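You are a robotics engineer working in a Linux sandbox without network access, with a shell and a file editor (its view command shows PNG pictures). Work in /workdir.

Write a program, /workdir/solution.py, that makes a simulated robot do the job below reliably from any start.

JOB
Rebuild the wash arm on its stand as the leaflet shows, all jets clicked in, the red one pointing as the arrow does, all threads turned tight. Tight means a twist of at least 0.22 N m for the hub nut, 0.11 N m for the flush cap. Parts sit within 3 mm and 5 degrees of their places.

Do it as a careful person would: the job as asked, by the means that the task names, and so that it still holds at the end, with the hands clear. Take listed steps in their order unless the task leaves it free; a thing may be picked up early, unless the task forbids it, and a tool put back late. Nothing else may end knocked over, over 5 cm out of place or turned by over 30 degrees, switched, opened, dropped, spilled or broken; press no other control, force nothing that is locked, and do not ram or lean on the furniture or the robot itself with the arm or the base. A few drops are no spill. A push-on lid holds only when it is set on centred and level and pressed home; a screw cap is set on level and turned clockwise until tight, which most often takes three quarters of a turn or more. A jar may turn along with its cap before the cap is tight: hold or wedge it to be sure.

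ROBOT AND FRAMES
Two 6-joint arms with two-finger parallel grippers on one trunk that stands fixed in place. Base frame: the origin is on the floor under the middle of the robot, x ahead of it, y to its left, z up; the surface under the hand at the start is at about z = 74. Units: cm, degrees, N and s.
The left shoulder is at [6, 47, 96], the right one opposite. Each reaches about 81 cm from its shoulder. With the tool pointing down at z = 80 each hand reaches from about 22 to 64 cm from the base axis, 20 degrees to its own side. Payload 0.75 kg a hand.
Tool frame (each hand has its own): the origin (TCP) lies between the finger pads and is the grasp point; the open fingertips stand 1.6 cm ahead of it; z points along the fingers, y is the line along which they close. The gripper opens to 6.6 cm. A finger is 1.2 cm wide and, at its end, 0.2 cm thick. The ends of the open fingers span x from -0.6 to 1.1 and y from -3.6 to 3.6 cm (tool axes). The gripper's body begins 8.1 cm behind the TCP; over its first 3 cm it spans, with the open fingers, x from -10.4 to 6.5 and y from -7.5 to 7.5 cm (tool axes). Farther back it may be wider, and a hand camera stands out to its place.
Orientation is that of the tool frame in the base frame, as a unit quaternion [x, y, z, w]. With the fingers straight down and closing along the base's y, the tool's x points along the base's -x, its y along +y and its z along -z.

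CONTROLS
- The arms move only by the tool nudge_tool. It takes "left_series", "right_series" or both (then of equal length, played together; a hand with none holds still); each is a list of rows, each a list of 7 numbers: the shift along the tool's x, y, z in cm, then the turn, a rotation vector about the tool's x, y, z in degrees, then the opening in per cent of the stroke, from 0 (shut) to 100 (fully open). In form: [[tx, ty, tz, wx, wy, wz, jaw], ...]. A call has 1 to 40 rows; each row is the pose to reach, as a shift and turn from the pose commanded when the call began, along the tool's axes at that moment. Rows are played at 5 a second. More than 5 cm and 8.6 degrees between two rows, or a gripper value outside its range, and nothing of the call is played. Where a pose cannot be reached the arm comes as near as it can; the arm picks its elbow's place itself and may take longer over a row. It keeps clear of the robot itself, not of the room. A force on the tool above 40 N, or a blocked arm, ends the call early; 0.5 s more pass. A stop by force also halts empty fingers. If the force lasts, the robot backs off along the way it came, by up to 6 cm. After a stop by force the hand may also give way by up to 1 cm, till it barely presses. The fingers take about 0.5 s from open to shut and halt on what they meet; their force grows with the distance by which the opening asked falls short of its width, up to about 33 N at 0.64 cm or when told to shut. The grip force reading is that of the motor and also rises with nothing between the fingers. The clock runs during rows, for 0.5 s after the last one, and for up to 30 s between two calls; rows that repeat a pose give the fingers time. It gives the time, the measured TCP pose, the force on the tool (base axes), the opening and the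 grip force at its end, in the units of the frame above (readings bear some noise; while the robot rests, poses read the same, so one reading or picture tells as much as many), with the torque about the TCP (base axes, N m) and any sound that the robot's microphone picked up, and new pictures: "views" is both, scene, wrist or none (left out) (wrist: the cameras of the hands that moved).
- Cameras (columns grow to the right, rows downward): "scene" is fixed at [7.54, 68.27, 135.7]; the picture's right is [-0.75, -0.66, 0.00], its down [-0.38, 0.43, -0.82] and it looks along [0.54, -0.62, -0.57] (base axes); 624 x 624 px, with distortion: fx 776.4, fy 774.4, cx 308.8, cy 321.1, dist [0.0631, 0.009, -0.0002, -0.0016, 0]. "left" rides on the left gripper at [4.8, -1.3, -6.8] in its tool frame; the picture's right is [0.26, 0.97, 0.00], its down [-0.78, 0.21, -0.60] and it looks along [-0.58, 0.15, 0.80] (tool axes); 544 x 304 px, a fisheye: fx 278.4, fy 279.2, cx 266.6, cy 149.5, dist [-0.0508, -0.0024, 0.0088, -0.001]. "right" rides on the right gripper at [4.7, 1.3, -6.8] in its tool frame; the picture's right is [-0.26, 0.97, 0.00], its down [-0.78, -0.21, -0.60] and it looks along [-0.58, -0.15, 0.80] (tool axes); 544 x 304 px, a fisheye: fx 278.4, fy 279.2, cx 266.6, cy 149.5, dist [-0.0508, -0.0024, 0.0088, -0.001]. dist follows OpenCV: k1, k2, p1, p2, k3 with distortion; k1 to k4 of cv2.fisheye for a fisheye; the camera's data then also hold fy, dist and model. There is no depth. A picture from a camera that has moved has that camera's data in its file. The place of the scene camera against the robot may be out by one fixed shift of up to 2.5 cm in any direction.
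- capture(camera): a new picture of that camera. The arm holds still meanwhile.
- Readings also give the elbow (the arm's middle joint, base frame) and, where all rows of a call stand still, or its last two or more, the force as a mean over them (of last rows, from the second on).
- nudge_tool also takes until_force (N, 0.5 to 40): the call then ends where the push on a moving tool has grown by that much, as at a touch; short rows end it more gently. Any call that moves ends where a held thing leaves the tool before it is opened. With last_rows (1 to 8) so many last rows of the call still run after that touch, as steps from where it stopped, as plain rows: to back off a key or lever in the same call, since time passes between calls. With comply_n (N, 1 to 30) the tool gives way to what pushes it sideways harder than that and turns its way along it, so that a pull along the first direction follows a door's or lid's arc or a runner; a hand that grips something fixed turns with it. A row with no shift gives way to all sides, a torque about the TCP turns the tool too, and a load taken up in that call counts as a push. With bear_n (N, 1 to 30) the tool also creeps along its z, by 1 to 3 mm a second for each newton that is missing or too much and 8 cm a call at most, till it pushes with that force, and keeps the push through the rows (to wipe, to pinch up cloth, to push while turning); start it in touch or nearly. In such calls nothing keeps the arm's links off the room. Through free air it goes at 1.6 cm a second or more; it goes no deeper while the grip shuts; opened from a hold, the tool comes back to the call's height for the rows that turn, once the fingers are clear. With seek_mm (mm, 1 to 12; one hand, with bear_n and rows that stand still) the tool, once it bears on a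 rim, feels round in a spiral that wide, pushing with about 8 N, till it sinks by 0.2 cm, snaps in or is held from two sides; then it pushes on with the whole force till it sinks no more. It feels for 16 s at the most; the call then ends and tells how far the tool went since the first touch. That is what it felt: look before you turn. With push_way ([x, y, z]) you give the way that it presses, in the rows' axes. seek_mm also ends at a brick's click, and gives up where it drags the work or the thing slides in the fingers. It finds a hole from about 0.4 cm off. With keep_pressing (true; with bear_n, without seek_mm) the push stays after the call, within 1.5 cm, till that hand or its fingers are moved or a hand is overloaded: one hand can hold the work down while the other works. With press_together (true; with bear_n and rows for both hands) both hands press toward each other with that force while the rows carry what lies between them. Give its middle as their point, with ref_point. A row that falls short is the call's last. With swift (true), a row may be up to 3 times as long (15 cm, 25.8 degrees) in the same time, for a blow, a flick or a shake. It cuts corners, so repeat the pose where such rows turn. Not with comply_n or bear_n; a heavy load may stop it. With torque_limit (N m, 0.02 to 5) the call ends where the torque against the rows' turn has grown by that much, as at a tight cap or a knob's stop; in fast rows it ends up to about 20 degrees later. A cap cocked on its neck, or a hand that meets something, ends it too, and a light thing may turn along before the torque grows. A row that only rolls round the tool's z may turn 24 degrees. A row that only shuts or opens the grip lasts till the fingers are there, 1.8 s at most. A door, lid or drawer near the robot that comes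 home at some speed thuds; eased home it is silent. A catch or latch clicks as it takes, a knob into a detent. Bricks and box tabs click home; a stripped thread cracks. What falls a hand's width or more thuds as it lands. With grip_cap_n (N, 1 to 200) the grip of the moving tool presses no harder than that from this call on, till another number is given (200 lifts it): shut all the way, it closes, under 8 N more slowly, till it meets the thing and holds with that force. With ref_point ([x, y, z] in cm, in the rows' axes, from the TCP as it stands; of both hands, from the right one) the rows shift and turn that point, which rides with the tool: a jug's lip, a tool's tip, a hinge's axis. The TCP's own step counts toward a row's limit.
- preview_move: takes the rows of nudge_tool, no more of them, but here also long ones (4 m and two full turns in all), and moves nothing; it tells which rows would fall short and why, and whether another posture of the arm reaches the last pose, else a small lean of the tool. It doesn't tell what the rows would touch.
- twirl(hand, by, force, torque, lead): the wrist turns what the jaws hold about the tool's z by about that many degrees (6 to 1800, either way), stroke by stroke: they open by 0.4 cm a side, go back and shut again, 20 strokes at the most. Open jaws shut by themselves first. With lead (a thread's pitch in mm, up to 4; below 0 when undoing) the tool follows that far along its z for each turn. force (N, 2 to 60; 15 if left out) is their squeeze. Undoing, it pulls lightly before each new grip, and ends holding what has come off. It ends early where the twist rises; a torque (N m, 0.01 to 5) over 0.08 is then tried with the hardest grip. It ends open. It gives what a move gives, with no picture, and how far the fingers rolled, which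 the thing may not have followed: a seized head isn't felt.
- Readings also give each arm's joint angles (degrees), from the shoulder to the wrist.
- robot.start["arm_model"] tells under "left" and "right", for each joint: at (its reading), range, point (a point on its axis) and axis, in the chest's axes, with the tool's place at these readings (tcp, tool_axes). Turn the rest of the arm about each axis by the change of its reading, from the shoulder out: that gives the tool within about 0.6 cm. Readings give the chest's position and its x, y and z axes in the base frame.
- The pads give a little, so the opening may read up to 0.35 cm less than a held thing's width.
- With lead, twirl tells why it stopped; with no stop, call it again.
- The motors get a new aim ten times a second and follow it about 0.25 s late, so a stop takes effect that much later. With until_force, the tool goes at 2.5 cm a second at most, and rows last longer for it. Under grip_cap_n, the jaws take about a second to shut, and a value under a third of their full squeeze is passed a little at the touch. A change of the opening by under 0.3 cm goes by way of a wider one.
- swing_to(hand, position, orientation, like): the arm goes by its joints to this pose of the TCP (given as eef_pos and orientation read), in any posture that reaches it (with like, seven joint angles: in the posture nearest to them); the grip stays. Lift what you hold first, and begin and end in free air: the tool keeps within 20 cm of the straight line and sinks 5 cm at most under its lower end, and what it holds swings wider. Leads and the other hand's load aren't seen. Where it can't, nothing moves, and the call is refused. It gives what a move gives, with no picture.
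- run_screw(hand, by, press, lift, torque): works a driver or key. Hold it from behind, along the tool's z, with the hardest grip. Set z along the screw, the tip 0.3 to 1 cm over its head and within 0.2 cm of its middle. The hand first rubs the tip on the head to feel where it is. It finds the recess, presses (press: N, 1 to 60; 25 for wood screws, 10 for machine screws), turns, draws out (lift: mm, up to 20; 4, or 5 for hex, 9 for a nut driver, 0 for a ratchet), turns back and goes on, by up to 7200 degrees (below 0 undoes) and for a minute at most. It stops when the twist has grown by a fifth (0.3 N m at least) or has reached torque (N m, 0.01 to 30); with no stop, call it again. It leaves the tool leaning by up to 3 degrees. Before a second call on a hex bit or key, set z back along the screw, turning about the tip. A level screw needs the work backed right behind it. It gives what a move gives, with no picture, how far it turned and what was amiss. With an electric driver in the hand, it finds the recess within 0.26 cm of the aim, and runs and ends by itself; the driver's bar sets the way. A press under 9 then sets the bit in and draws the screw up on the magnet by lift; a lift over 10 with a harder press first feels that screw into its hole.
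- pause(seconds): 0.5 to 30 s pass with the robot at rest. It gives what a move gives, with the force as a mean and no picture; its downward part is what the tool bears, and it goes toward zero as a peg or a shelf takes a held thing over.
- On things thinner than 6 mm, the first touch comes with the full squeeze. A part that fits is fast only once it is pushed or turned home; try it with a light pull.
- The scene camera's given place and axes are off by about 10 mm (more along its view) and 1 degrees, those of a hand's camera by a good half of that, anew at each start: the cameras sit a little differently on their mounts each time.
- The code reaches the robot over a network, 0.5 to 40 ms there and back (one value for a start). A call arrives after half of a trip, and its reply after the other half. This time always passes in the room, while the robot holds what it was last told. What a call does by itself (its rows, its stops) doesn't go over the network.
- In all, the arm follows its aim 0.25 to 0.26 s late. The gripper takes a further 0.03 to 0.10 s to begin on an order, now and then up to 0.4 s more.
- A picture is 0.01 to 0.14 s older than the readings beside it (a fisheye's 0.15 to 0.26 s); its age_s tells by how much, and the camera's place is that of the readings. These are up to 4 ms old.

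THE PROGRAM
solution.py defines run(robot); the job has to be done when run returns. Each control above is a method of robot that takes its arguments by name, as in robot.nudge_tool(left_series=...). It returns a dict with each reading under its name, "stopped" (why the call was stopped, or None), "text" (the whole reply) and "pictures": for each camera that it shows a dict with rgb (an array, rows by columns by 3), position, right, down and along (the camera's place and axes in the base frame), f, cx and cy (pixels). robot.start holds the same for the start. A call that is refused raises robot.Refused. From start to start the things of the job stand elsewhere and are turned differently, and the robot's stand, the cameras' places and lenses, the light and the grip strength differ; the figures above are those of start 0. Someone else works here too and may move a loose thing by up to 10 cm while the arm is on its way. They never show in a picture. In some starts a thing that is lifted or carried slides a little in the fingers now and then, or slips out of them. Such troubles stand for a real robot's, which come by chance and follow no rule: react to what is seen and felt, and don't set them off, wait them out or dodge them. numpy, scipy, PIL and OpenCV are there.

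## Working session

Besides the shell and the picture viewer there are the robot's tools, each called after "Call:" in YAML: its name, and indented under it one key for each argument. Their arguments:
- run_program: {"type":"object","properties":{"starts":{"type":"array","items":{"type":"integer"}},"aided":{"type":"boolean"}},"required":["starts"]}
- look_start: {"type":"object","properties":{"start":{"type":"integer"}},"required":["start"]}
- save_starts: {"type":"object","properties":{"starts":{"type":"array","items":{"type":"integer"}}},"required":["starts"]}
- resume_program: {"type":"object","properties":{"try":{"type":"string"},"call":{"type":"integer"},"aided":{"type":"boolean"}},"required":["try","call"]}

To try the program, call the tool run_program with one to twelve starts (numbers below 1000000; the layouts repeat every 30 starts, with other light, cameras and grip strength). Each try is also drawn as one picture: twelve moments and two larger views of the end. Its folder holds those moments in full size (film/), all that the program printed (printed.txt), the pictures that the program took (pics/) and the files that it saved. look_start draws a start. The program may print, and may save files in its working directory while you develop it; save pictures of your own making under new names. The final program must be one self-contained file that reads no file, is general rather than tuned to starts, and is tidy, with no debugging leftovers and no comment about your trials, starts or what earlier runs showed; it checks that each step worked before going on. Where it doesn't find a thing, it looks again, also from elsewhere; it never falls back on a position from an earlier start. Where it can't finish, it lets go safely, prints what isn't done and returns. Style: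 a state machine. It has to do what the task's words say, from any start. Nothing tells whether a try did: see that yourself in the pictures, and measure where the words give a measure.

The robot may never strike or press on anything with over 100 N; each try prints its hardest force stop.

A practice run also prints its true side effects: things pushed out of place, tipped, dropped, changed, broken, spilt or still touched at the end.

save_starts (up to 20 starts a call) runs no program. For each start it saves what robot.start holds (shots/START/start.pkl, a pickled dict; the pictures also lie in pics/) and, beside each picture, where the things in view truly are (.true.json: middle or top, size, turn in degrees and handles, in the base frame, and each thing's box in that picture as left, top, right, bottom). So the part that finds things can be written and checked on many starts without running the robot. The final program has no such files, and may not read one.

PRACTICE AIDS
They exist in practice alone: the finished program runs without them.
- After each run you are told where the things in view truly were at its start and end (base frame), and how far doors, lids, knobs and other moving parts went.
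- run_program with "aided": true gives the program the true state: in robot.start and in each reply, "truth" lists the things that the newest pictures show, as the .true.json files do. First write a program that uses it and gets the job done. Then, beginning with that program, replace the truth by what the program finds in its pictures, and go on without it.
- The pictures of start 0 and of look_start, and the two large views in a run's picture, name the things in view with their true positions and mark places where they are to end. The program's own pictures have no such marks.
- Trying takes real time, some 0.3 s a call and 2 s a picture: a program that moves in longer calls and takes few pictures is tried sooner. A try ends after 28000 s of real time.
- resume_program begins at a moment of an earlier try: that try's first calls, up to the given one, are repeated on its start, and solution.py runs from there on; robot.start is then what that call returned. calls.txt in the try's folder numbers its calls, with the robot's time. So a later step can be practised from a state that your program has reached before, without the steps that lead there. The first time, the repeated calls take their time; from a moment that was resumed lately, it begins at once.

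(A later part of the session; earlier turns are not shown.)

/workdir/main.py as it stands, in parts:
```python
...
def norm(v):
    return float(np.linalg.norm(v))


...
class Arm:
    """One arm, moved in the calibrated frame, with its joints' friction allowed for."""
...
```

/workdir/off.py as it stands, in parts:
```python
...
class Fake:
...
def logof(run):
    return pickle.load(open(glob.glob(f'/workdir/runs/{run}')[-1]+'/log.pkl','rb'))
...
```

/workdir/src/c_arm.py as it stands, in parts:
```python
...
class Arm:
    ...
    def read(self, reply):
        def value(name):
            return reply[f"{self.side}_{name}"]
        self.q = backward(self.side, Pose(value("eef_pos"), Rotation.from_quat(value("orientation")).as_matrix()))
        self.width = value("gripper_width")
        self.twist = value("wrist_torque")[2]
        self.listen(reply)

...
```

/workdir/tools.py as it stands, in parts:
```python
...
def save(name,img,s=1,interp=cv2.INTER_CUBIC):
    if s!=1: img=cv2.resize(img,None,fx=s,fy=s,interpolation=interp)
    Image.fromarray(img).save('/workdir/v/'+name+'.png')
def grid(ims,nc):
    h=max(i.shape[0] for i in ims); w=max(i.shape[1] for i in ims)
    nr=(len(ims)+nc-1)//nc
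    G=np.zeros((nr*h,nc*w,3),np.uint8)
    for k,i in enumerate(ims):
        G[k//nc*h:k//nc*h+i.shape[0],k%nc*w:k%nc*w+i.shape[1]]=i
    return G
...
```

View /workdir/v/a.png

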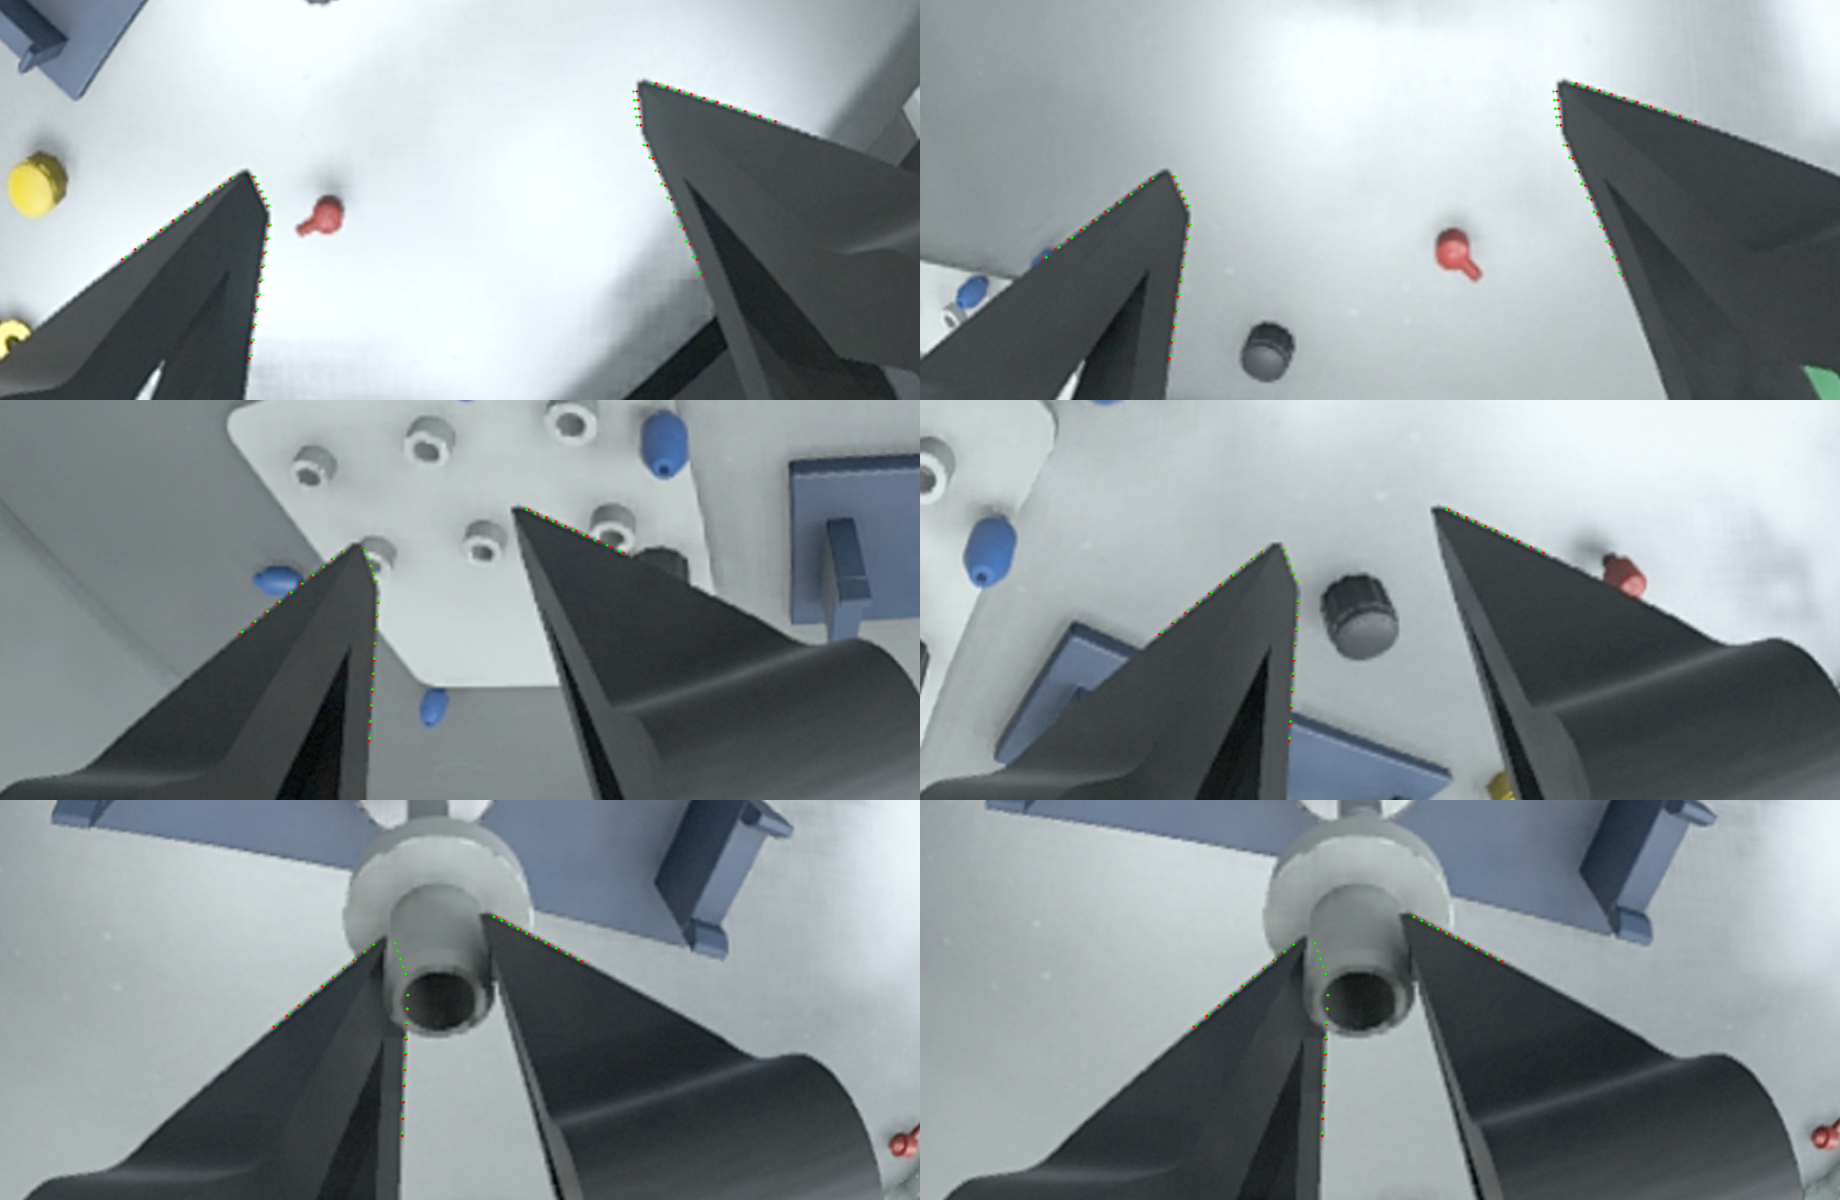

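```bash
cd /workdir; export OMP_NUM_THREADS=1 OPENBLAS_NUM_THREADS=1; cat > t37.py <<'EOF'
# held-fit bias and insertion tries per part
import sys,re,glob,numpy as np
for d in sorted(glob.glob('runs/%s*'%sys.argv[1])):
    t=open(d+'/out.txt').read(); B=re.split(r'^(?=\[\d+ t=)',t,flags=re.M); out=[]
    for a,b,c in zip(B,B[1:],B[2:]):
        m=re.match(r'\[(\d+) t=\S+\] insert (.*) (\S+) (\w) ',b)
        if m and ' pick ' in a.split('\n')[0]:
            H=re.findall(r'held (\S+) \[(.*?)\] d \[(.*?)\] \[(.*?)\]',a+b); f=lambda s:np.array(s.split(),float)
            jumps=sum(np.linalg.norm(f(h[2]))>.25 for h in H[1:]); pecks=b.count('sink miss')
            out.append('%s%s:%+.0f/%d/%d%s'%(m[2].split()[-1][:3],m[4],f(H[0][3])[1],jumps,pecks,'!'*('recover' in c.split('\n')[0])))
    print(d[-3:],' '.join(out))
EOF
python3 t37.py 035
```

```text
150 busl:-1/0/1 arml:+0/0/1 wasl:-1/0/1 nutl:+0/0/1 capr:-2/0/1 capl:+0/0/1 jetr:+2/0/2 jetr:-1/0/1 jetr:-1/0/1 jetl:+2/1/1 jetl:+3/0/1 jetr:+1/0/1
152 busl:+1/0/1 arml:+0/0/1 wasl:-2/0/1 nutl:+0/0/1 capr:-0/0/1 capl:+1/0/1 jetr:-0/0/2 jetr:+0/0/1 jetr:+1/0/3 jetr:-2/0/1 jetr:+1/0/1 jetl:+2/0/1
153 busl:+1/0/1 arml:+0/0/1 wasl:-2/0/1 nutl:-1/0/1 capr:+0/0/1 capl:+1/0/1 jetr:-2/0/1 jetr:-2/0/1 jetr:+1/1/1 jetl:+6/0/1 jetr:-1/0/1 jetr:+0/0/1
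154 busl:+1/0/2 arml:+0/0/0! arml:+2/0/1 wasl:+0/0/1 nutl:+0/0/1 capl:+1/0/1 capl:-0/0/1 jetl:+2/0/1 jetl:+2/0/1 jetl:+2/0/1 jetr:+2/0/1 jetr:+2/0/1 jetr:+1/0/1
155 busl:-0/0/3 arml:+0/0/1 wasl:+1/0/1 nutr:+2/0/1 capr:-4/0/1 capr:+0/0/1 jetr:+0/0/1 jetr:+1/0/1 jetr:+1/0/1 jetr:+2/0/1 jetr:+1/0/1 jetr:+2/0/3
158 busl:+1/0/3 arml:-0/0/1 wasl:-1/0/1 nutl:-1/0/1 capr:-2/0/1 capl:+0/0/1 jetr:+1/0/1 jetr:+2/0/1 jetr:+1/0/1 jetr:+1/0/0! jetr:+1/0/2 jetl:+2/0/2 jetr:+2/0/3
159 busr:-1/0/1 arml:-0/0/1 wasl:-3/0/1 nutl:+0/0/1 capr:+5/0/1 capr:-2/0/2 jetr:+1/0/1 jetr:+1/0/1 jetr:+1/0/1 jetr:+3/0/1 jetr:-0/0/1 jetr:+0/0/1
162 busr:-2/0/1 arml:+0/0/1 wasl:-5/0/1 nutr:+2/0/1 capr:+1/0/1 capr:+0/0/1 jetr:+1/0/1 jetr:-0/0/1 jetr:+0/0/1 jetr:+0/0/1 jetr:+0/1/1 jetr:-1/0/1
163 busl:+1/0/3 arml:+0/0/1 wasl:-1/0/1 nutl:-0/0/1 capl:+0/0/4! capl:+2/0/0! capl:+6/0/1 capr:+0/0/1 jetl:+3/1/3 jetl:+4/1/1 jetl:+1/0/1 jetr:+2/0/1 jetr:+1/0/1 jetr:+2/0/1
164 busr:+0/0/3 arml:+0/0/0! arml:+0/0/1 wasl:-2/0/1 nutl:+0/0/1 capl:+1/0/1 capr:-0/0/2 jetr:+1/0/1 jetr:+1/0/1 jetr:+1/0/1 jetr:+1/0/1 jetr:+6/0/1 jetr:+1/0/1
165 busl:+1/0/1 arml:+0/0/1 wasr:+2/0/1 nutr:+1/0/6 capr:-0/0/1 capl:+6/0/1 jetr:+0/0/1 jetr:+1/0/1 jetr:+2/1/1 jetr:+3/1/2 jetr:+1/0/1 jetr:-1/0/1
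166 busr:+3/0/1 arml:+0/0/0! arml:+0/0/0! arml:-0/0/1 wasl:+6/0/1 nutr:-4/1/1 capl:+0/0/0! capl:+6/0/0! capl:+1/0/1 capr:-4/3/6 jetr:+1/2/6 jetr:+9/1/0! jetr:+3/5/7! jetl:+1/0/1 jetr:-0/0/1 jetr:+5/2/2! jetr:-2/0/0! jetr:-0/0/0! jetr:-1/0/0! jetr:-1/4/7!
```

```bash
cd /workdir; sed -n '1075,1300p' runs/035_start166/out.txt | cut -c1-125 | grep -v "^    [a-z ]*\[.*tilt.*yaw"
```

```text
[1694 t=2682.3] insert spray jet -4.5 r 05:59:04
    #1697 held 0.63 [0.71 0.05 2.17] d [-0.  0. -0.] [ 0.  -0.2 -0. ]
    #1697 stand 0.66 d [-0.    0.05 -0.03] z 73.97 dyaw -0.4 tilt 0.5
    land n4 miss [-0.02  0.19 -0.06]
    #1704 held 0.58 [0.7  0.05 2.15] d [-0.01 -0.01 -0.03] [ 0.2 -0.8 -0. ]
    #1704 stand 0.55 d [-0.02  0.   -0.03] z 73.94 dyaw -0.0 tilt 0.3
    land n4 miss [-0.13  0.01 -0.1 ]
    #1710 held 0.59 [0.72 0.06 2.18] d [0.02 0.01 0.04] [-0.3  1.2  0. ]
    #1710 stand 0.58 d [-0.01  0.02  0.01] z 73.95 dyaw 0.1 tilt 0.3
    land n4 miss [ 0.11 -0.26 -0.07]
    #1716 held 0.61 [0.72 0.07 2.18] d [ 0.    0.01 -0.  ] [-0.3  0.   0.1]
    #1716 stand 0.63 d [ 0.02  0.   -0.02] z 73.93 dyaw -0.1 tilt 0.3
     heard: snap
    land n4 miss [0.27 0.26 0.77]
    #1722 held 0.59 [0.72 0.06 2.18] d [-0.   -0.01 -0.  ] [ 0.2 -0.1 -0.1]
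    #1722 stand 0.54 d [-0.04 -0.01  0.04] z 73.97 dyaw 0.0 tilt 0.4
    sink miss [ 0.21  0.22 -0.14]
[1723 t=2724.4] click spray jet -4.5 r 06:00:02
    press 5 [29.86  1.56 81.73] True 2
    press 4 [29.85  1.56 81.73] True 2
    grip 3.74 -> 3.71 [30.61  1.14 81.69] snap
[1726 t=2728.1] check spray jet -4.5 r 06:00:08
    #1729 stand 0.72 d [ 0.02 -0.03 -0.01] z 73.95 dyaw 0.0 tilt 0.5
    #1729 on seat spray jet -4.5 0.68 [ 0.11 -0.11  0.28] tilt 1.0 yaw -0.1
[1729 t=2731.2] choose spray jet -4.5 r 06:00:12
[1729 t=2731.2] plan_fitting spray jet 4.5 r 06:00:12
    plan right spray jet [ 67.94 -39.66  75.36] tilt 0 lean 10 cost 18.9 open 3.2 q [  5.  64.  40.   4.  66. 156.] insert  c
[1729 t=2731.2] pick spray jet 4.5 r 06:00:12
    #1733 part 0.58/0.58 d [-0.15 -0.01  0.  ] tilt 0.5
    land n3 miss [0.09 0.07 0.28]
    #1739 part 0.53/0.53 d [-0.09  0.01  0.  ] tilt 1.2
    sink miss [-0.16  0.05 -0.42]
    land n3 miss [ 0.08 -0.05 -0.05]
    #1746 part 0.57/0.55 d [0.04 0.01 0.04] tilt 2.9
    sink miss [ 0.06 -0.    0.07]
    grip 0.00 -> 1.46 [ 67.08 -39.82  76.57] 
    #1750 held 0.51 [ 0.39 -0.01  2.67] d [ 0.25 -0.01  0.04] [-0.1  4.8 -0. ]
    #1753 held 0.47 [ 0.47 -0.    2.56] d [ 0.08  0.01 -0.11] [-0.2  1.9 -0. ]
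[1753 t=2770.3] insert spray jet 4.5 r 06:00:44
    #1756 held 0.53 [0.52 0.01 2.49] d [ 0.05  0.01 -0.06] [0.5 1.7 0.1]
    #1756 stand 0.62 d [-0.21 -0.26 -0.05] z 73.95 dyaw 0.5 tilt 0.3
    land n4 miss [-0.06 -0.14  0.14]
    #1763 held 0.57 [0.53 0.06 2.15] d [ 0.01  0.05 -0.34] [-0.5 -8.6  3.5]
    #1763 stand 0.62 d [-0.03 -0.04  0.01] z 73.95 dyaw -0.6 tilt 0.5
    land n4 miss [-0.04 -0.05 -0.18]
    #1769 held 0.53 [0.53 0.05 2.16] d [ 0.   -0.02  0.01] [ 0.3  0.2 -0. ]
    #1769 stand 0.59 d [ 0.    0.01 -0.  ] z 73.95 dyaw 0.1 tilt 0.1
    land n4 miss [-0.19  0.02 -0.16]
    #1775 held 0.54 [0.53 0.04 2.19] d [ 0.   -0.01  0.03] [ 0.1  0.3 -0. ]
    #1775 stand 0.62 d [-0.01  0.    0.  ] z 73.95 dyaw -0.1 tilt 0.2
    land n4 miss [-0.06 -0.18 -0.09]
    #1781 held 0.45 [0.54 0.05 2.08] d [ 0.01  0.01 -0.12] [ 0.4 -0.5  0.2]
    #1781 stand 0.64 d [ 0.02  0.02 -0.01] z 73.94 dyaw 0.0 tilt 0.3
     heard: snap
    sink miss [-0.11 -0.34 -0.33]
     heard: pop
    land n4 miss [ 0.01 -0.07 -0.19]
    #1789 held 0.46 [0.46 0.08 2.11] d [-0.09  0.03  0.03] [-0.7 -4.7 -0. ]
    #1789 stand 0.63 d [ 0.01 -0.01  0.  ] z 73.94 dyaw -0.1 tilt 0.2
    sink miss [-0.04 -0.66 -0.35]
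    land n4 miss [ 0.03  0.   -0.01]
    #1797 held 0.34 [0.53 0.09 2.25] d [0.07 0.01 0.14] [-1.1  6.1 -0.3]
    #1797 stand 0.65 d [-0.15 -0.13 -0.02] z 73.92 dyaw -0.5 tilt 0.3
    land n4 miss [-0.04  0.03  0.14]
    #1803 held 0.52 [0.15 0.17 1.77] d [-0.38  0.07 -0.48] [ -1.6 -22.1  -1.9]
    #1803 stand 0.56 d [ 0.01 -0.02  0.03] z 73.95 dyaw 0.1 tilt 0.3
spray jet, insert: row 1 steps farther than a row can; nothing moved
[1803 t=2843.4] recover spray jet 4.5 r 06:02:31
[1805 t=2848.1] put_down spray jet 4.5 r 06:02:36
    #1808 held 0.56 [0.19 0.17 1.71] d [ 0.04  0.   -0.06] [0.2 0.4 0.4]
    land n2 miss [ 0.12  0.12 -0.13]
    sink miss [-0.17 -0.07 -0.59]
    grip 3.74 -> 3.77 [ 38.1  -24.67  75.72] 
[1814 t=2864.9] choose spray jet 4.5 r 06:02:50
[1814 t=2864.9] plan_fitting spray jet 4.5 r 06:02:50
    plan right spray jet [ 37.   -25.5   75.37] tilt 0 lean 0 cost 0.0 open 3.2 q [ 35.  27. 113.   0.  39.  -5.] insert  cpu
[1814 t=2864.9] pick spray jet 4.5 r 06:02:52
    #1817 part 0.21/0.19 d [0. 0. 0.] tilt 0.0
spray jet, pick: the spray jet isn't where it was
[1817 t=2870.7] recover spray jet 4.5 r 06:02:56
    grip 4.25 -> 4.26 [ 37.61 -24.92  82.86] 
[1820 t=2875.2] choose spray jet 4.5 r 06:02:59
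[1820 t=2875.2] look_again spray jet 4.5 r 06:02:59
    inspect 2
[1826 t=2886.0] choose spray jet 4.5 r 06:03:06
[1826 t=2886.0] plan_fitting spray jet 4.5 r 06:03:06
[1826 t=2886.0] plan_clearing spray jet 4.5 r 06:03:06
    plan right spray jet [ 38.42 -23.87  74.8 ] tilt 91 lean 45 cost 27.8 open 3.2 q [ 39.  61.  61.  -8. 104. 163.] put_down
[1826 t=2886.0] pick spray jet 4.5 r 06:03:07
    #1830 part 0.58/0.67 d [-0.14 -0.17  0.12] tilt 89.1
    land n3 miss [-0.04 -0.09  0.11]
    #1836 part 0.56/0.58 d [ 0.02  0.06 -0.02] tilt 88.9
    sink miss [-0.04  0.02  0.1 ]
    grip 0.00 -> 1.44 [ 38.79 -23.46  75.88] 
    #1840 held 0.42 [-0.77 -0.02  2.12] d [ 0.   -0.02 -0.05] [ 0.1 -1.2  0.1]
    #1843 held 0.39 [-0.86 -0.02  2.02] d [-0.09  0.   -0.1 ] [ 0.4 -4.3  0.4]
[1843 t=2912.3] put_down spray jet 4.5 r 06:03:24
    #1847 held 0.50 [-0.89 -0.04  1.97] d [-0.03 -0.02 -0.05] [-0.1 -5.2 -0. ]
    land n2 miss [0.06 0.01 0.02]
    sink miss [ 0.   -0.02 -0.25]
    grip 3.74 -> 3.75 [ 38.76 -24.39  75.9 ] 
[1853 t=2934.9] choose spray jet 4.5 r 06:03:43
[1853 t=2934.9] look_again spray jet 4.5 r 06:03:43
    inspect 2
[1859 t=2950.0] choose spray jet 4.5 r 06:03:55
[1859 t=2950.0] plan_fitting spray jet 4.5 r 06:03:55
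[1859 t=2950.0] plan_clearing spray jet 4.5 r 06:03:55
    plan right spray jet [ 38.74 -24.15  74.81] tilt 89 lean 45 cost 16.6 open 3.2 q [  14.   40.  106.   52.   60. -146.] pu
[1859 t=2950.0] pick spray jet 4.5 r 06:03:55
    #1862 part 0.73/0.64 d [-0.16  0.12  0.11] tilt 88.4
    land n2 miss [-0.01  0.09  0.06]
    #1867 part 0.65/0.53 d [ 0.04 -0.16  0.01] tilt 88.4
    sink miss [0.03 0.14 0.02]
    grip 0.00 -> 1.42 [ 38.96 -24.94  76.08] 
    #1871 held 0.47 [-0.54  0.04  2.11] d [ 0.25  0.04 -0.25] [-0.3 -0.4 -0.2]
    #1874 held 0.47 [-0.52  0.07  2.14] d [0.02 0.04 0.03] [-0.3 -0.1 -0.2]
[1874 t=2970.2] put_down spray jet 4.5 r 06:04:12
    #1877 held 0.54 [-0.57  0.04  2.15] d [-0.06 -0.03  0.01] [ 0.3 -1.5  0.4]
    land n2 miss [-0.08  0.23 -0.1 ]
    sink miss [-0.12  0.12 -0.68]
    grip 3.74 -> 3.75 [ 37.74 -24.44  76.26] 
[1883 t=2986.7] choose spray jet 4.5 r 06:04:27
[1883 t=2986.7] plan_fitting spray jet 4.5 r 06:04:27
    plan right spray jet [ 37.   -25.5   75.37] tilt 0 lean 0 cost 0.0 open 3.2 q [ 35.  27. 113.   0.  39.  -5.] insert  cpu
[1883 t=2986.7] pick spray jet 4.5 r 06:04:28
    #1886 part 0.67/0.68 d [ 0.32 -0.17  0.  ] tilt 0.2
    land n3 miss [ 0.02 -0.02 -0.03]
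    #1892 part 0.64/0.67 d [-0.06 -0.02  0.  ] tilt 1.4
    sink miss [ 0.31  0.06 -0.03]
    land n2 miss [-0.01  0.1  -0.02]
    #1898 part 0.69/0.69 d [-0.03 -0.02  0.04] tilt 2.9
    sink miss [0.1  0.11 0.03]
    grip 0.00 -> 1.47 [ 37.49 -25.52  76.69] 
    #1902 held 0.61 [0.44 0.04 2.38] d [ 0.17  0.04 -0.28] [-0.8 -2.  -0.6]
    #1905 held 0.64 [0.44 0.07 2.38] d [ 0.    0.03 -0.01] [-0.4 -0.   0. ]
[1905 t=3015.7] insert spray jet 4.5 r 06:04:51
    #1908 held 0.61 [0.44 0.08 2.37] d [-0.    0.01 -0.01] [-0.2 -0.  -0. ]
    #1908 stand 0.56 d [ 0.23  0.28 -0.01] z 73.94 dyaw 0.3 tilt 0.2
    land n4 miss [ 0.06  0.01 -0.04]
    #1915 held 0.50 [0.44 0.11 2.35] d [-0.01  0.03 -0.02] [-0.5 -0.3  0. ]
    #1915 stand 0.00 d [ 0.   -0.02  0.06] z 74.00 dyaw 0.0 tilt 0.0
spray jet, insert: the stand isn't where it was
[1915 t=3029.8] recover spray jet 4.5 r 06:05:12
[1917 t=3033.9] put_down spray jet 4.5 r 06:05:17
    #1920 held 0.59 [0.44 0.09 2.36] d [ 0.   -0.02  0.01] [ 0.5  0.2 -0.1]
    land n2 miss [-0.02  0.04  0.08]
    sink miss [-0.12 -0.04 -0.47]
    grip 3.74 -> 3.76 [ 36.19 -34.25  76.63] 
[1926 t=3047.6] choose spray jet 4.5 r 06:05:28
[1926 t=3047.6] look_again spray jet 4.5 r 06:05:28
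    inspect 3
[1935 t=3063.4] choose spray jet 4.5 r 06:05:41
[1935 t=3063.4] plan_fitting spray jet 4.5 r 06:05:41
    plan right spray jet [ 35.5  -34.5   75.37] tilt 0 lean 0 cost 0.0 open 3.2 q [ 23.  21. 127.   0.  33.  -7.] insert  cpu
[1935 t=3063.4] pick spray jet 4.5 r 06:05:42
    #1938 part 0.68/0.69 d [0.47 0.02 0.  ] tilt 0.3
    land n2 miss [-0.02 -0.03 -0.07]
    #1943 part 0.61/0.67 d [-0.07 -0.04  0.  ] tilt 0.9
    sink miss [ 0.11  0.05 -0.01]
    grip 0.00 -> 1.46 [ 36.1  -34.36  76.69] 
    #1947 held 0.64 [0.54 0.03 2.33] d [ 0.33  0.03 -0.36] [-0.  -0.2 -2.3]
    #1950 held 0.67 [0.54 0.05 2.32] d [ 0.    0.02 -0.01] [-0.1  0.   0. ]
[1950 t=3086.3] insert spray jet 4.5 r 06:06:01
    #1953 held 0.64 [0.54 0.06 2.32] d [0.   0.01 0.  ] [-0.3  0.  -0. ]
    #1953 stand 0.56 d [ 0.07  0.02 -0.1 ] z 73.93 dyaw 0.8 tilt 0.2
    land n4 miss [-0.11  0.17 -0.09]
    #1960 held 0.59 [0.55 0.09 2.33] d [0.01 0.03 0.  ] [-0.8  0.6  0. ]
    #1960 stand 0.00 d [-0.01  0.01  0.07] z 74.00 dyaw 0.0 tilt 0.0
spray jet, insert: the stand isn't where it was
[1960 t=3100.8] recover spray jet 4.5 r 06:06:20
[1962 t=3104.9] put_down spray jet 4.5 r 06:06:24
    #1965 held 0.63 [0.53 0.08 2.32] d [-0.02 -0.01 -0.01] [ 0.2 -0.9 -0.1]
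    land n1 miss [-0.05 -0.01  0.08]
    sink miss [-0.17 -0.06 -0.51]
    grip 3.74 -> 3.75 [ 36.21 -34.19  76.62] 
[1970 t=3116.9] choose spray jet 4.5 r 06:06:35
[1970 t=3116.9] look_again spray jet 4.5 r 06:06:35
    inspect 3
[1979 t=3133.1] choose spray jet 4.5 r 06:06:46
[1979 t=3133.1] plan_fitting spray jet 4.5 r 06:06:46
    plan right spray jet [ 35.5  -34.5   75.37] tilt 0 lean 0 cost 0.0 open 3.2 q [ 23.  21. 127.   0.  33.  -7.] insert  cpu
[1979 t=3133.1] pick spray jet 4.5 r 06:06:48
    #1982 part 0.65/0.68 d [0.58 0.08 0.  ] tilt 0.1
    land n1 miss [-0.04  0.01 -0.01]
    #1986 part 0.65/0.68 d [-0.07 -0.02  0.  ] tilt 0.9
    sink miss [ 0.16 -0.06  0.01]
    grip 0.00 -> 1.44 [ 36.23 -34.19  76.61] 
    #1990 held 0.59 [0.65 0.05 2.24] d [ 0.32  0.05 -0.37] [-0.2 -0.6 -1.5]
    #1993 held 0.61 [0.65 0.05 2.25] d [0.01 0.   0.  ] [-0.1  0.3 -0. ]
[1993 t=3153.8] insert spray jet 4.5 r 06:07:04
    #1996 held 0.63 [0.65 0.06 2.24] d [-0.    0.01 -0.01] [-0.2 -0.1 -0. ]
    #1996 stand 0.61 d [ 0.03 -0.05 -0.09] z 73.94 dyaw 0.7 tilt 0.1
    land n4 miss [-0.08  0.03 -0.12]
    #2003 held 0.57 [0.66 0.08 2.25] d [0.01 0.02 0.01] [-0.4  0.6  0.1]
    #2003 stand 0.00 d [0.01 0.   0.06] z 74.00 dyaw 0.0 tilt 0.0
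spray jet, insert: the stand isn't where it was
[2003 t=3168.2] recover spray jet 4.5 r 06:07:22
[2005 t=3172.3] put_down spray jet 4.5 r 06:07:26
    #2008 held 0.62 [0.66 0.05 2.25] d [-0.   -0.03 -0.  ] [ 0.6 -0.2 -0.1]
    land n1 miss [ 0.06 -0.11 -0.01]
    sink miss [ 0.01 -0.17 -0.51]
    grip 3.74 -> 3.75 [ 36.1  -34.05  76.58] 
[2013 t=3184.4] choose spray jet 4.5 r 06:07:37
[2013 t=3184.4] look_again spray jet 4.5 r 06:07:37
    inspect 3
[2022 t=3200.6] choose spray jet 4.5 r 06:07:49
[2022 t=3200.6] look_again spray jet 4.5 r 06:07:49
    inspect 2
[2029 t=3219.2] choose spray jet 4.5 r 06:08:01
[2029 t=3219.2] plan_fitting spray jet 4.5 r 06:08:01
[2029 t=3219.2] plan_clearing spray jet 4.5 r 06:08:01
    plan right spray jet [ 56.41 -44.01  74.8 ] tilt 91 lean -90 cost 3.8 open 3.2 q [  4.  48.  74.   0.  62. -73.] put_down
[2029 t=3219.2] pick spray jet 4.5 r 06:08:11
    #2032 part 0.71/0.73 d [0.08 0.07 0.04] tilt 91.3
```

```bash
cd /workdir; export OMP_NUM_THREADS=1 OPENBLAS_NUM_THREADS=1; grep -B1 "the stand isn't" runs/035_*/out.txt | grep "#" | cut -c10-120; cat > t38.py <<'EOF'
import sys,re,glob,numpy as np
for d in sorted(glob.glob('runs/%s*'%sys.argv[1])):
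    t=open(d+'/out.txt').read(); B=re.split(r'^(?=\[\d+ t=)',t,flags=re.M); R={'l':[],'r':[]}
    for b in B:
        m=re.match(r'\[(\d+) t=\S+\] insert (.*) (\S+) (\w) ',b)
        if m: R[m[4]]+=[(int(n),np.linalg.norm(np.array(s.split(),float)[:2])) for n,s in re.findall(r'land n(\d) miss \[(.*?)\]',b)]
    print(d[-3:],*['%s n=%d tries %.1f med %.2f p80 %.2f |'%(k,len(v),np.mean([a for a,_ in v]),*np.percentile([a for _,a in v],[50,80])) for k,v in R.items()])
EOF
python3 t38.py 035; cat replay.py; python3 - <<'EOF'
from off import *
L=logof('035_start166'); a=M.Arm(Fake(L[0][2]),'right')
for i in list(range(1698,1722))+list(range(1757,1781)):
    n,k,r=L[i]
    if n=='nudge_tool': a.read(r); print(i,len(k['right_series']),a.q,np.array(r['right_eef_pos']),np.round(r['right_wrist_force']))
EOF
```

```text
start150/out.txt-    #149 stand 0.12 d [-0.01  0.01 -0.04] z 74.00 dyaw 0.0 tilt 0.0
start158/out.txt-    #787 stand 0.25 d [0. 0. 0.] z 74.00 dyaw 0.0 tilt 0.0
start163/out.txt-    #547 stand 0.31 d [ 0.    0.   -0.05] z 74.00 dyaw 0.0 tilt 0.0
start163/out.txt-    #593 stand 0.28 d [ 0.02 -0.    0.05] z 74.00 dyaw 0.0 tilt 0.0
start164/out.txt-    #239 stand 0.29 d [-0.01  0.01 -0.02] z 74.00 dyaw 0.0 tilt 0.0
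start166/out.txt-    #410 stand 0.34 d [ 0.02  0.   -0.02] z 74.00 dyaw 0.0 tilt 0.0
start166/out.txt-    #731 stand 0.31 d [ 0.   -0.01 -0.09] z 74.00 dyaw 0.0 tilt 0.0
start166/out.txt-    #777 stand 0.31 d [ 0.01 -0.02 -0.01] z 74.00 dyaw 0.0 tilt 0.0
start166/out.txt-    #1915 stand 0.00 d [ 0.   -0.02  0.06] z 74.00 dyaw 0.0 tilt 0.0
start166/out.txt-    #1960 stand 0.00 d [-0.01  0.01  0.07] z 74.00 dyaw 0.0 tilt 0.0
start166/out.txt-    #2003 stand 0.00 d [0.01 0.   0.06] z 74.00 dyaw 0.0 tilt 0.0
150 l n=16 tries 3.0 med 0.04 p80 0.08 | r n=10 tries 3.7 med 0.05 p80 0.12 |
152 l n=17 tries 3.7 med 0.14 p80 0.21 | r n=15 tries 3.5 med 0.05 p80 0.12 |
153 l n=16 tries 3.6 med 0.07 p80 0.13 | r n=15 tries 3.9 med 0.11 p80 0.16 |
154 l n=20 tries 3.0 med 0.04 p80 0.08 | r n=7 tries 3.0 med 0.04 p80 0.10 |
155 l n=16 tries 3.8 med 0.10 p80 0.16 | r n=31 tries 3.5 med 0.12 p80 0.16 |
158 l n=26 tries 3.5 med 0.09 p80 0.16 | r n=19 tries 3.6 med 0.08 p80 0.19 |
159 l n=6 tries 2.8 med 0.04 p80 0.05 | r n=24 tries 3.2 med 0.05 p80 0.09 |
162 l n=6 tries 3.2 med 0.06 p80 0.11 | r n=21 tries 2.9 med 0.04 p80 0.07 |
163 l n=44 tries 3.3 med 0.05 p80 0.11 | r n=8 tries 3.9 med 0.08 p80 0.14 |
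164 l n=12 tries 3.3 med 0.05 p80 0.12 | r n=18 tries 3.2 med 0.04 p80 0.10 |
165 l n=11 tries 3.7 med 0.11 p80 0.19 | r n=36 tries 3.5 med 0.09 p80 0.13 |
166 l n=17 tries 3.9 med 0.13 p80 0.17 | r n=106 tries 3.8 med 0.13 p80 0.21 |
"""dev only: rerun a logged try offline from a snapshot"""
import devjob as D, main as M, pickle, glob, os, numpy as np
class Done(BaseException): pass
class Replay:
    class Refused(Exception): pass
    def __init__(s,run,n):
        s.dir=glob.glob(f'/workdir/runs/{run}')[-1]; s.log=pickle.load(open(s.dir+'/log.pkl','rb')); s.base=min(int(f[:-4]) for f in os.listdir(s.dir+'/snap') if f!='index'); s.n=n; s.now=0; s.end=s.base+len(s.log)-1; s.start=s.last=s.log[0][2]
    def __getattr__(s,name):
        def g(**k):
            if s.n>=s.end: raise Done()
            s.n+=1; a,b,r=s.log[s.n-s.base]
            if a!=name: print('DIVERGED',s.n,a,name); raise Done()
            s.now=r.get('time',s.now); return r
        return g
def snaps(run): return sorted(int(f[:-4]) for f in os.listdir(glob.glob(f'/workdir/runs/{run}')[-1]+'/snap') if f!='index')
def job_at(run,n):
    R=Replay(run,n); job,name=D.load(f'{R.dir}/snap/{n}.pkl',R); job.PICS=False; return job,name
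def replay(run,n,end=None):
    job,name=job_at(run,n); state=getattr(job,name); os.chdir('/tmp')
    if end: job.robot.end=end
    try:
        while state: state=job.step(state)
    except Done: pass
    return job
1698 4 [63.39 45.79 61.46  1.66 71.61  1.71] [30.01  2.16 83.8 ] [ 3.  6. -2.]
1699 6 [63.22 46.19 62.73  1.43 69.14  1.91] [30.29  2.16 82.79] [ 3.  5. 11.]
1700 6 [63.36 46.16 62.81  1.45 69.34  1.79] [30.11  2.13 82.78] [-2. -3. 10.]
1701 6 [63.27 46.13 62.87  1.5  69.16  1.52] [30.2   2.13 82.78] [ 2.  0. 12.]
1702 6 [63.28 45.86 63.36  1.71 68.81  1.6 ] [30.1   2.1  82.79] [-2. -5.  9.]
1705 6 [63.23 47.42 60.41  2.13 71.29  1.48] [30.14  2.41 82.77] [ 2.  2. 12.]
1706 6 [63.26 47.07 61.09  2.08 70.45  1.51] [30.14  2.44 82.77] [ 1. -0. 12.]
1707 6 [63.26 46.98 61.23  2.07 70.81  1.42] [30.06  2.28 82.78] [-4. -8. 11.]
1708 6 [63.07 46.89 61.46  2.26 70.31  1.25] [30.21  2.3  82.76] [ 1. -1. 12.]
1711 6 [63.12 45.88 63.35  1.64 68.04  1.3 ] [30.38  2.26 82.79] [ 2.  2. 12.]
1712 6 [63.46 46.39 62.35  1.87 68.91  1.74] [30.06  2.53 82.8 ] [ 6.  9. 13.]
1713 6 [63.16 45.91 63.28  1.9  68.05  1.66] [30.28  2.34 82.8 ] [ 6.  9. 14.]
1714 6 [63.62 46.17 62.77  1.74 68.51  1.93] [29.95  2.55 82.8 ] [ 6. 10. 15.]
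1717 6 [63.64 46.25 62.61  1.35 69.1   1.84] [29.98  2.38 82.8 ] [-1. -4. 13.]
1718 6 [63.59 46.09 62.95  1.56 68.37  2.12] [30.01  2.49 82.78] [ 5.  8. 16.]
1719 6 [63.59 46.79 63.31  1.52 68.71  1.98] [29.81  2.06 81.93] [ 1. -3.  4.]
1720 6 [63.57 46.53 63.82  1.59 68.15  1.91] [29.81  2.05 81.93] [-3. -7.  4.]
1757 4 [ 56.58  27.46  93.86   3.04  56.15 151.36] [30.4  -8.42 84.35] [-1. -2. -1.]
1758 6 [ 56.31  28.87  94.69   3.08  53.22 151.27] [30.71 -8.39 82.89] [2. 3. 5.]
1759 6 [ 56.47  29.15  94.22   3.03  53.77 151.15] [30.63 -8.29 82.87] [2. 2. 5.]
1760 6 [ 56.3   29.3   93.84   3.37  54.18 150.8 ] [30.7  -8.25 82.92] [2. 2. 4.]
1761 6 [ 56.47  29.59  93.42   3.32  54.19 151.01] [30.7  -8.02 82.88] [1. 2. 4.]
1764 7 [ 54.01  25.42 101.85  10.62  42.55 140.48] [30.9  -8.48 82.9 ] [1. 1. 8.]
1765 6 [ 53.95  25.48 101.84  10.41  42.26 140.96] [31.04 -8.47 82.87] [ 3.  2. 10.]
1766 6 [ 53.97  25.36 102.07  10.81  42.37 140.54] [30.86 -8.53 82.86] [ 2.  0. 11.]
1767 6 [ 54.09  25.32 102.07  10.59  42.52 140.9 ] [30.79 -8.54 82.88] [3. 2. 8.]
1770 6 [ 54.23  25.32 102.06  10.6   42.74 140.89] [30.64 -8.53 82.87] [ 3.  2. 11.]
1771 6 [ 53.85  25.4  101.98  11.05  42.57 139.95] [30.88 -8.55 82.87] [ 0.  0. 11.]
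1772 6 [ 53.75  25.47 101.96  11.02  42.29 140.17] [31.02 -8.53 82.84] [ 1.  0. 14.]
1773 6 [ 53.84  25.36 102.06  10.65  42.4  140.69] [30.97 -8.61 82.86] [ 2.  1. 13.]
1776 6 [ 54.06  25.3  102.09   9.95  42.56 141.15] [30.9  -8.67 82.86] [ 1. -2. 16.]
1777 6 [ 54.22  25.54 101.64   9.87  43.08 141.64] [30.83 -8.55 82.85] [ 1. -2. 15.]
1778 6 [ 54.19  25.81 101.28  10.19  42.93 141.33] [30.93 -8.33 82.83] [ 2.  2. 16.]
1779 6 [ 54.43  25.65 101.52   9.66  42.86 141.74] [30.81 -8.39 82.83] [ 4.  2. 16.]
```

```bash
cd /workdir; cat > sh2.py <<'EOF'
import sys,glob,cv2
from tools import grid,save
ims=[]
for a in sys.argv[1:]:
    run,n=a.split('#'); d=glob.glob(f'runs/{run}')[-1]
    f=sorted(glob.glob(f'{d}/dbg/{int(n):04d}_*'))[-1]; im=cv2.imread(f)[...,::-1].copy()
    im=cv2.resize(im,None,fx=.75,fy=.75,interpolation=cv2.INTER_AREA); cv2.putText(im,a[-9:],(5,25),0,.8,(255,255,0),2); ims.append(im)
save('a',grid(ims,2))
EOF
python3 sh2.py 035*158#787 035*163#547 035*164#239 035*166#410 035*166#731 035*166#1915; grep -B8 "the stand isn't" runs/035_start1{58,63,64}/out.txt | grep "stand" | cut -c10-100
```

```text
start158/out.txt-    #787 stand 0.25 d [0. 0. 0.] z 74.00 dyaw 0.0 tilt 0.0
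start158/out.txt:spray jet, insert: the stand isn't where it was
start163/out.txt-    #535 stand 0.36 d [ 0.08 -0.19  0.03] z 74.04 dyaw 0.4 tilt 0.0
start163/out.txt-    #541 stand 0.36 d [0.   0.   0.01] z 74.05 dyaw 0.5 tilt 0.0
start163/out.txt-    #547 stand 0.31 d [ 0.    0.   -0.05] z 74.00 dyaw 0.0 tilt 0.0
start163/out.txt:flush cap, insert: the stand isn't where it was
start163/out.txt-    #586 stand 0.46 d [ 0.05  0.02 -0.08] z 73.95 dyaw 2.1 tilt 0.2
start163/out.txt-    #593 stand 0.28 d [ 0.02 -0.    0.05] z 74.00 dyaw 0.0 tilt 0.0
start163/out.txt:flush cap, insert: the stand isn't where it was
start164/out.txt-    #232 stand 0.63 d [0.26 0.82 0.02] z 74.02 dyaw 0.1 tilt 0.1
start164/out.txt-    #239 stand 0.29 d [-0.01  0.01 -0.02] z 74.00 dyaw 0.0 tilt 0.0
start164/out.txt:wash arm, insert: the stand isn't where it was
```

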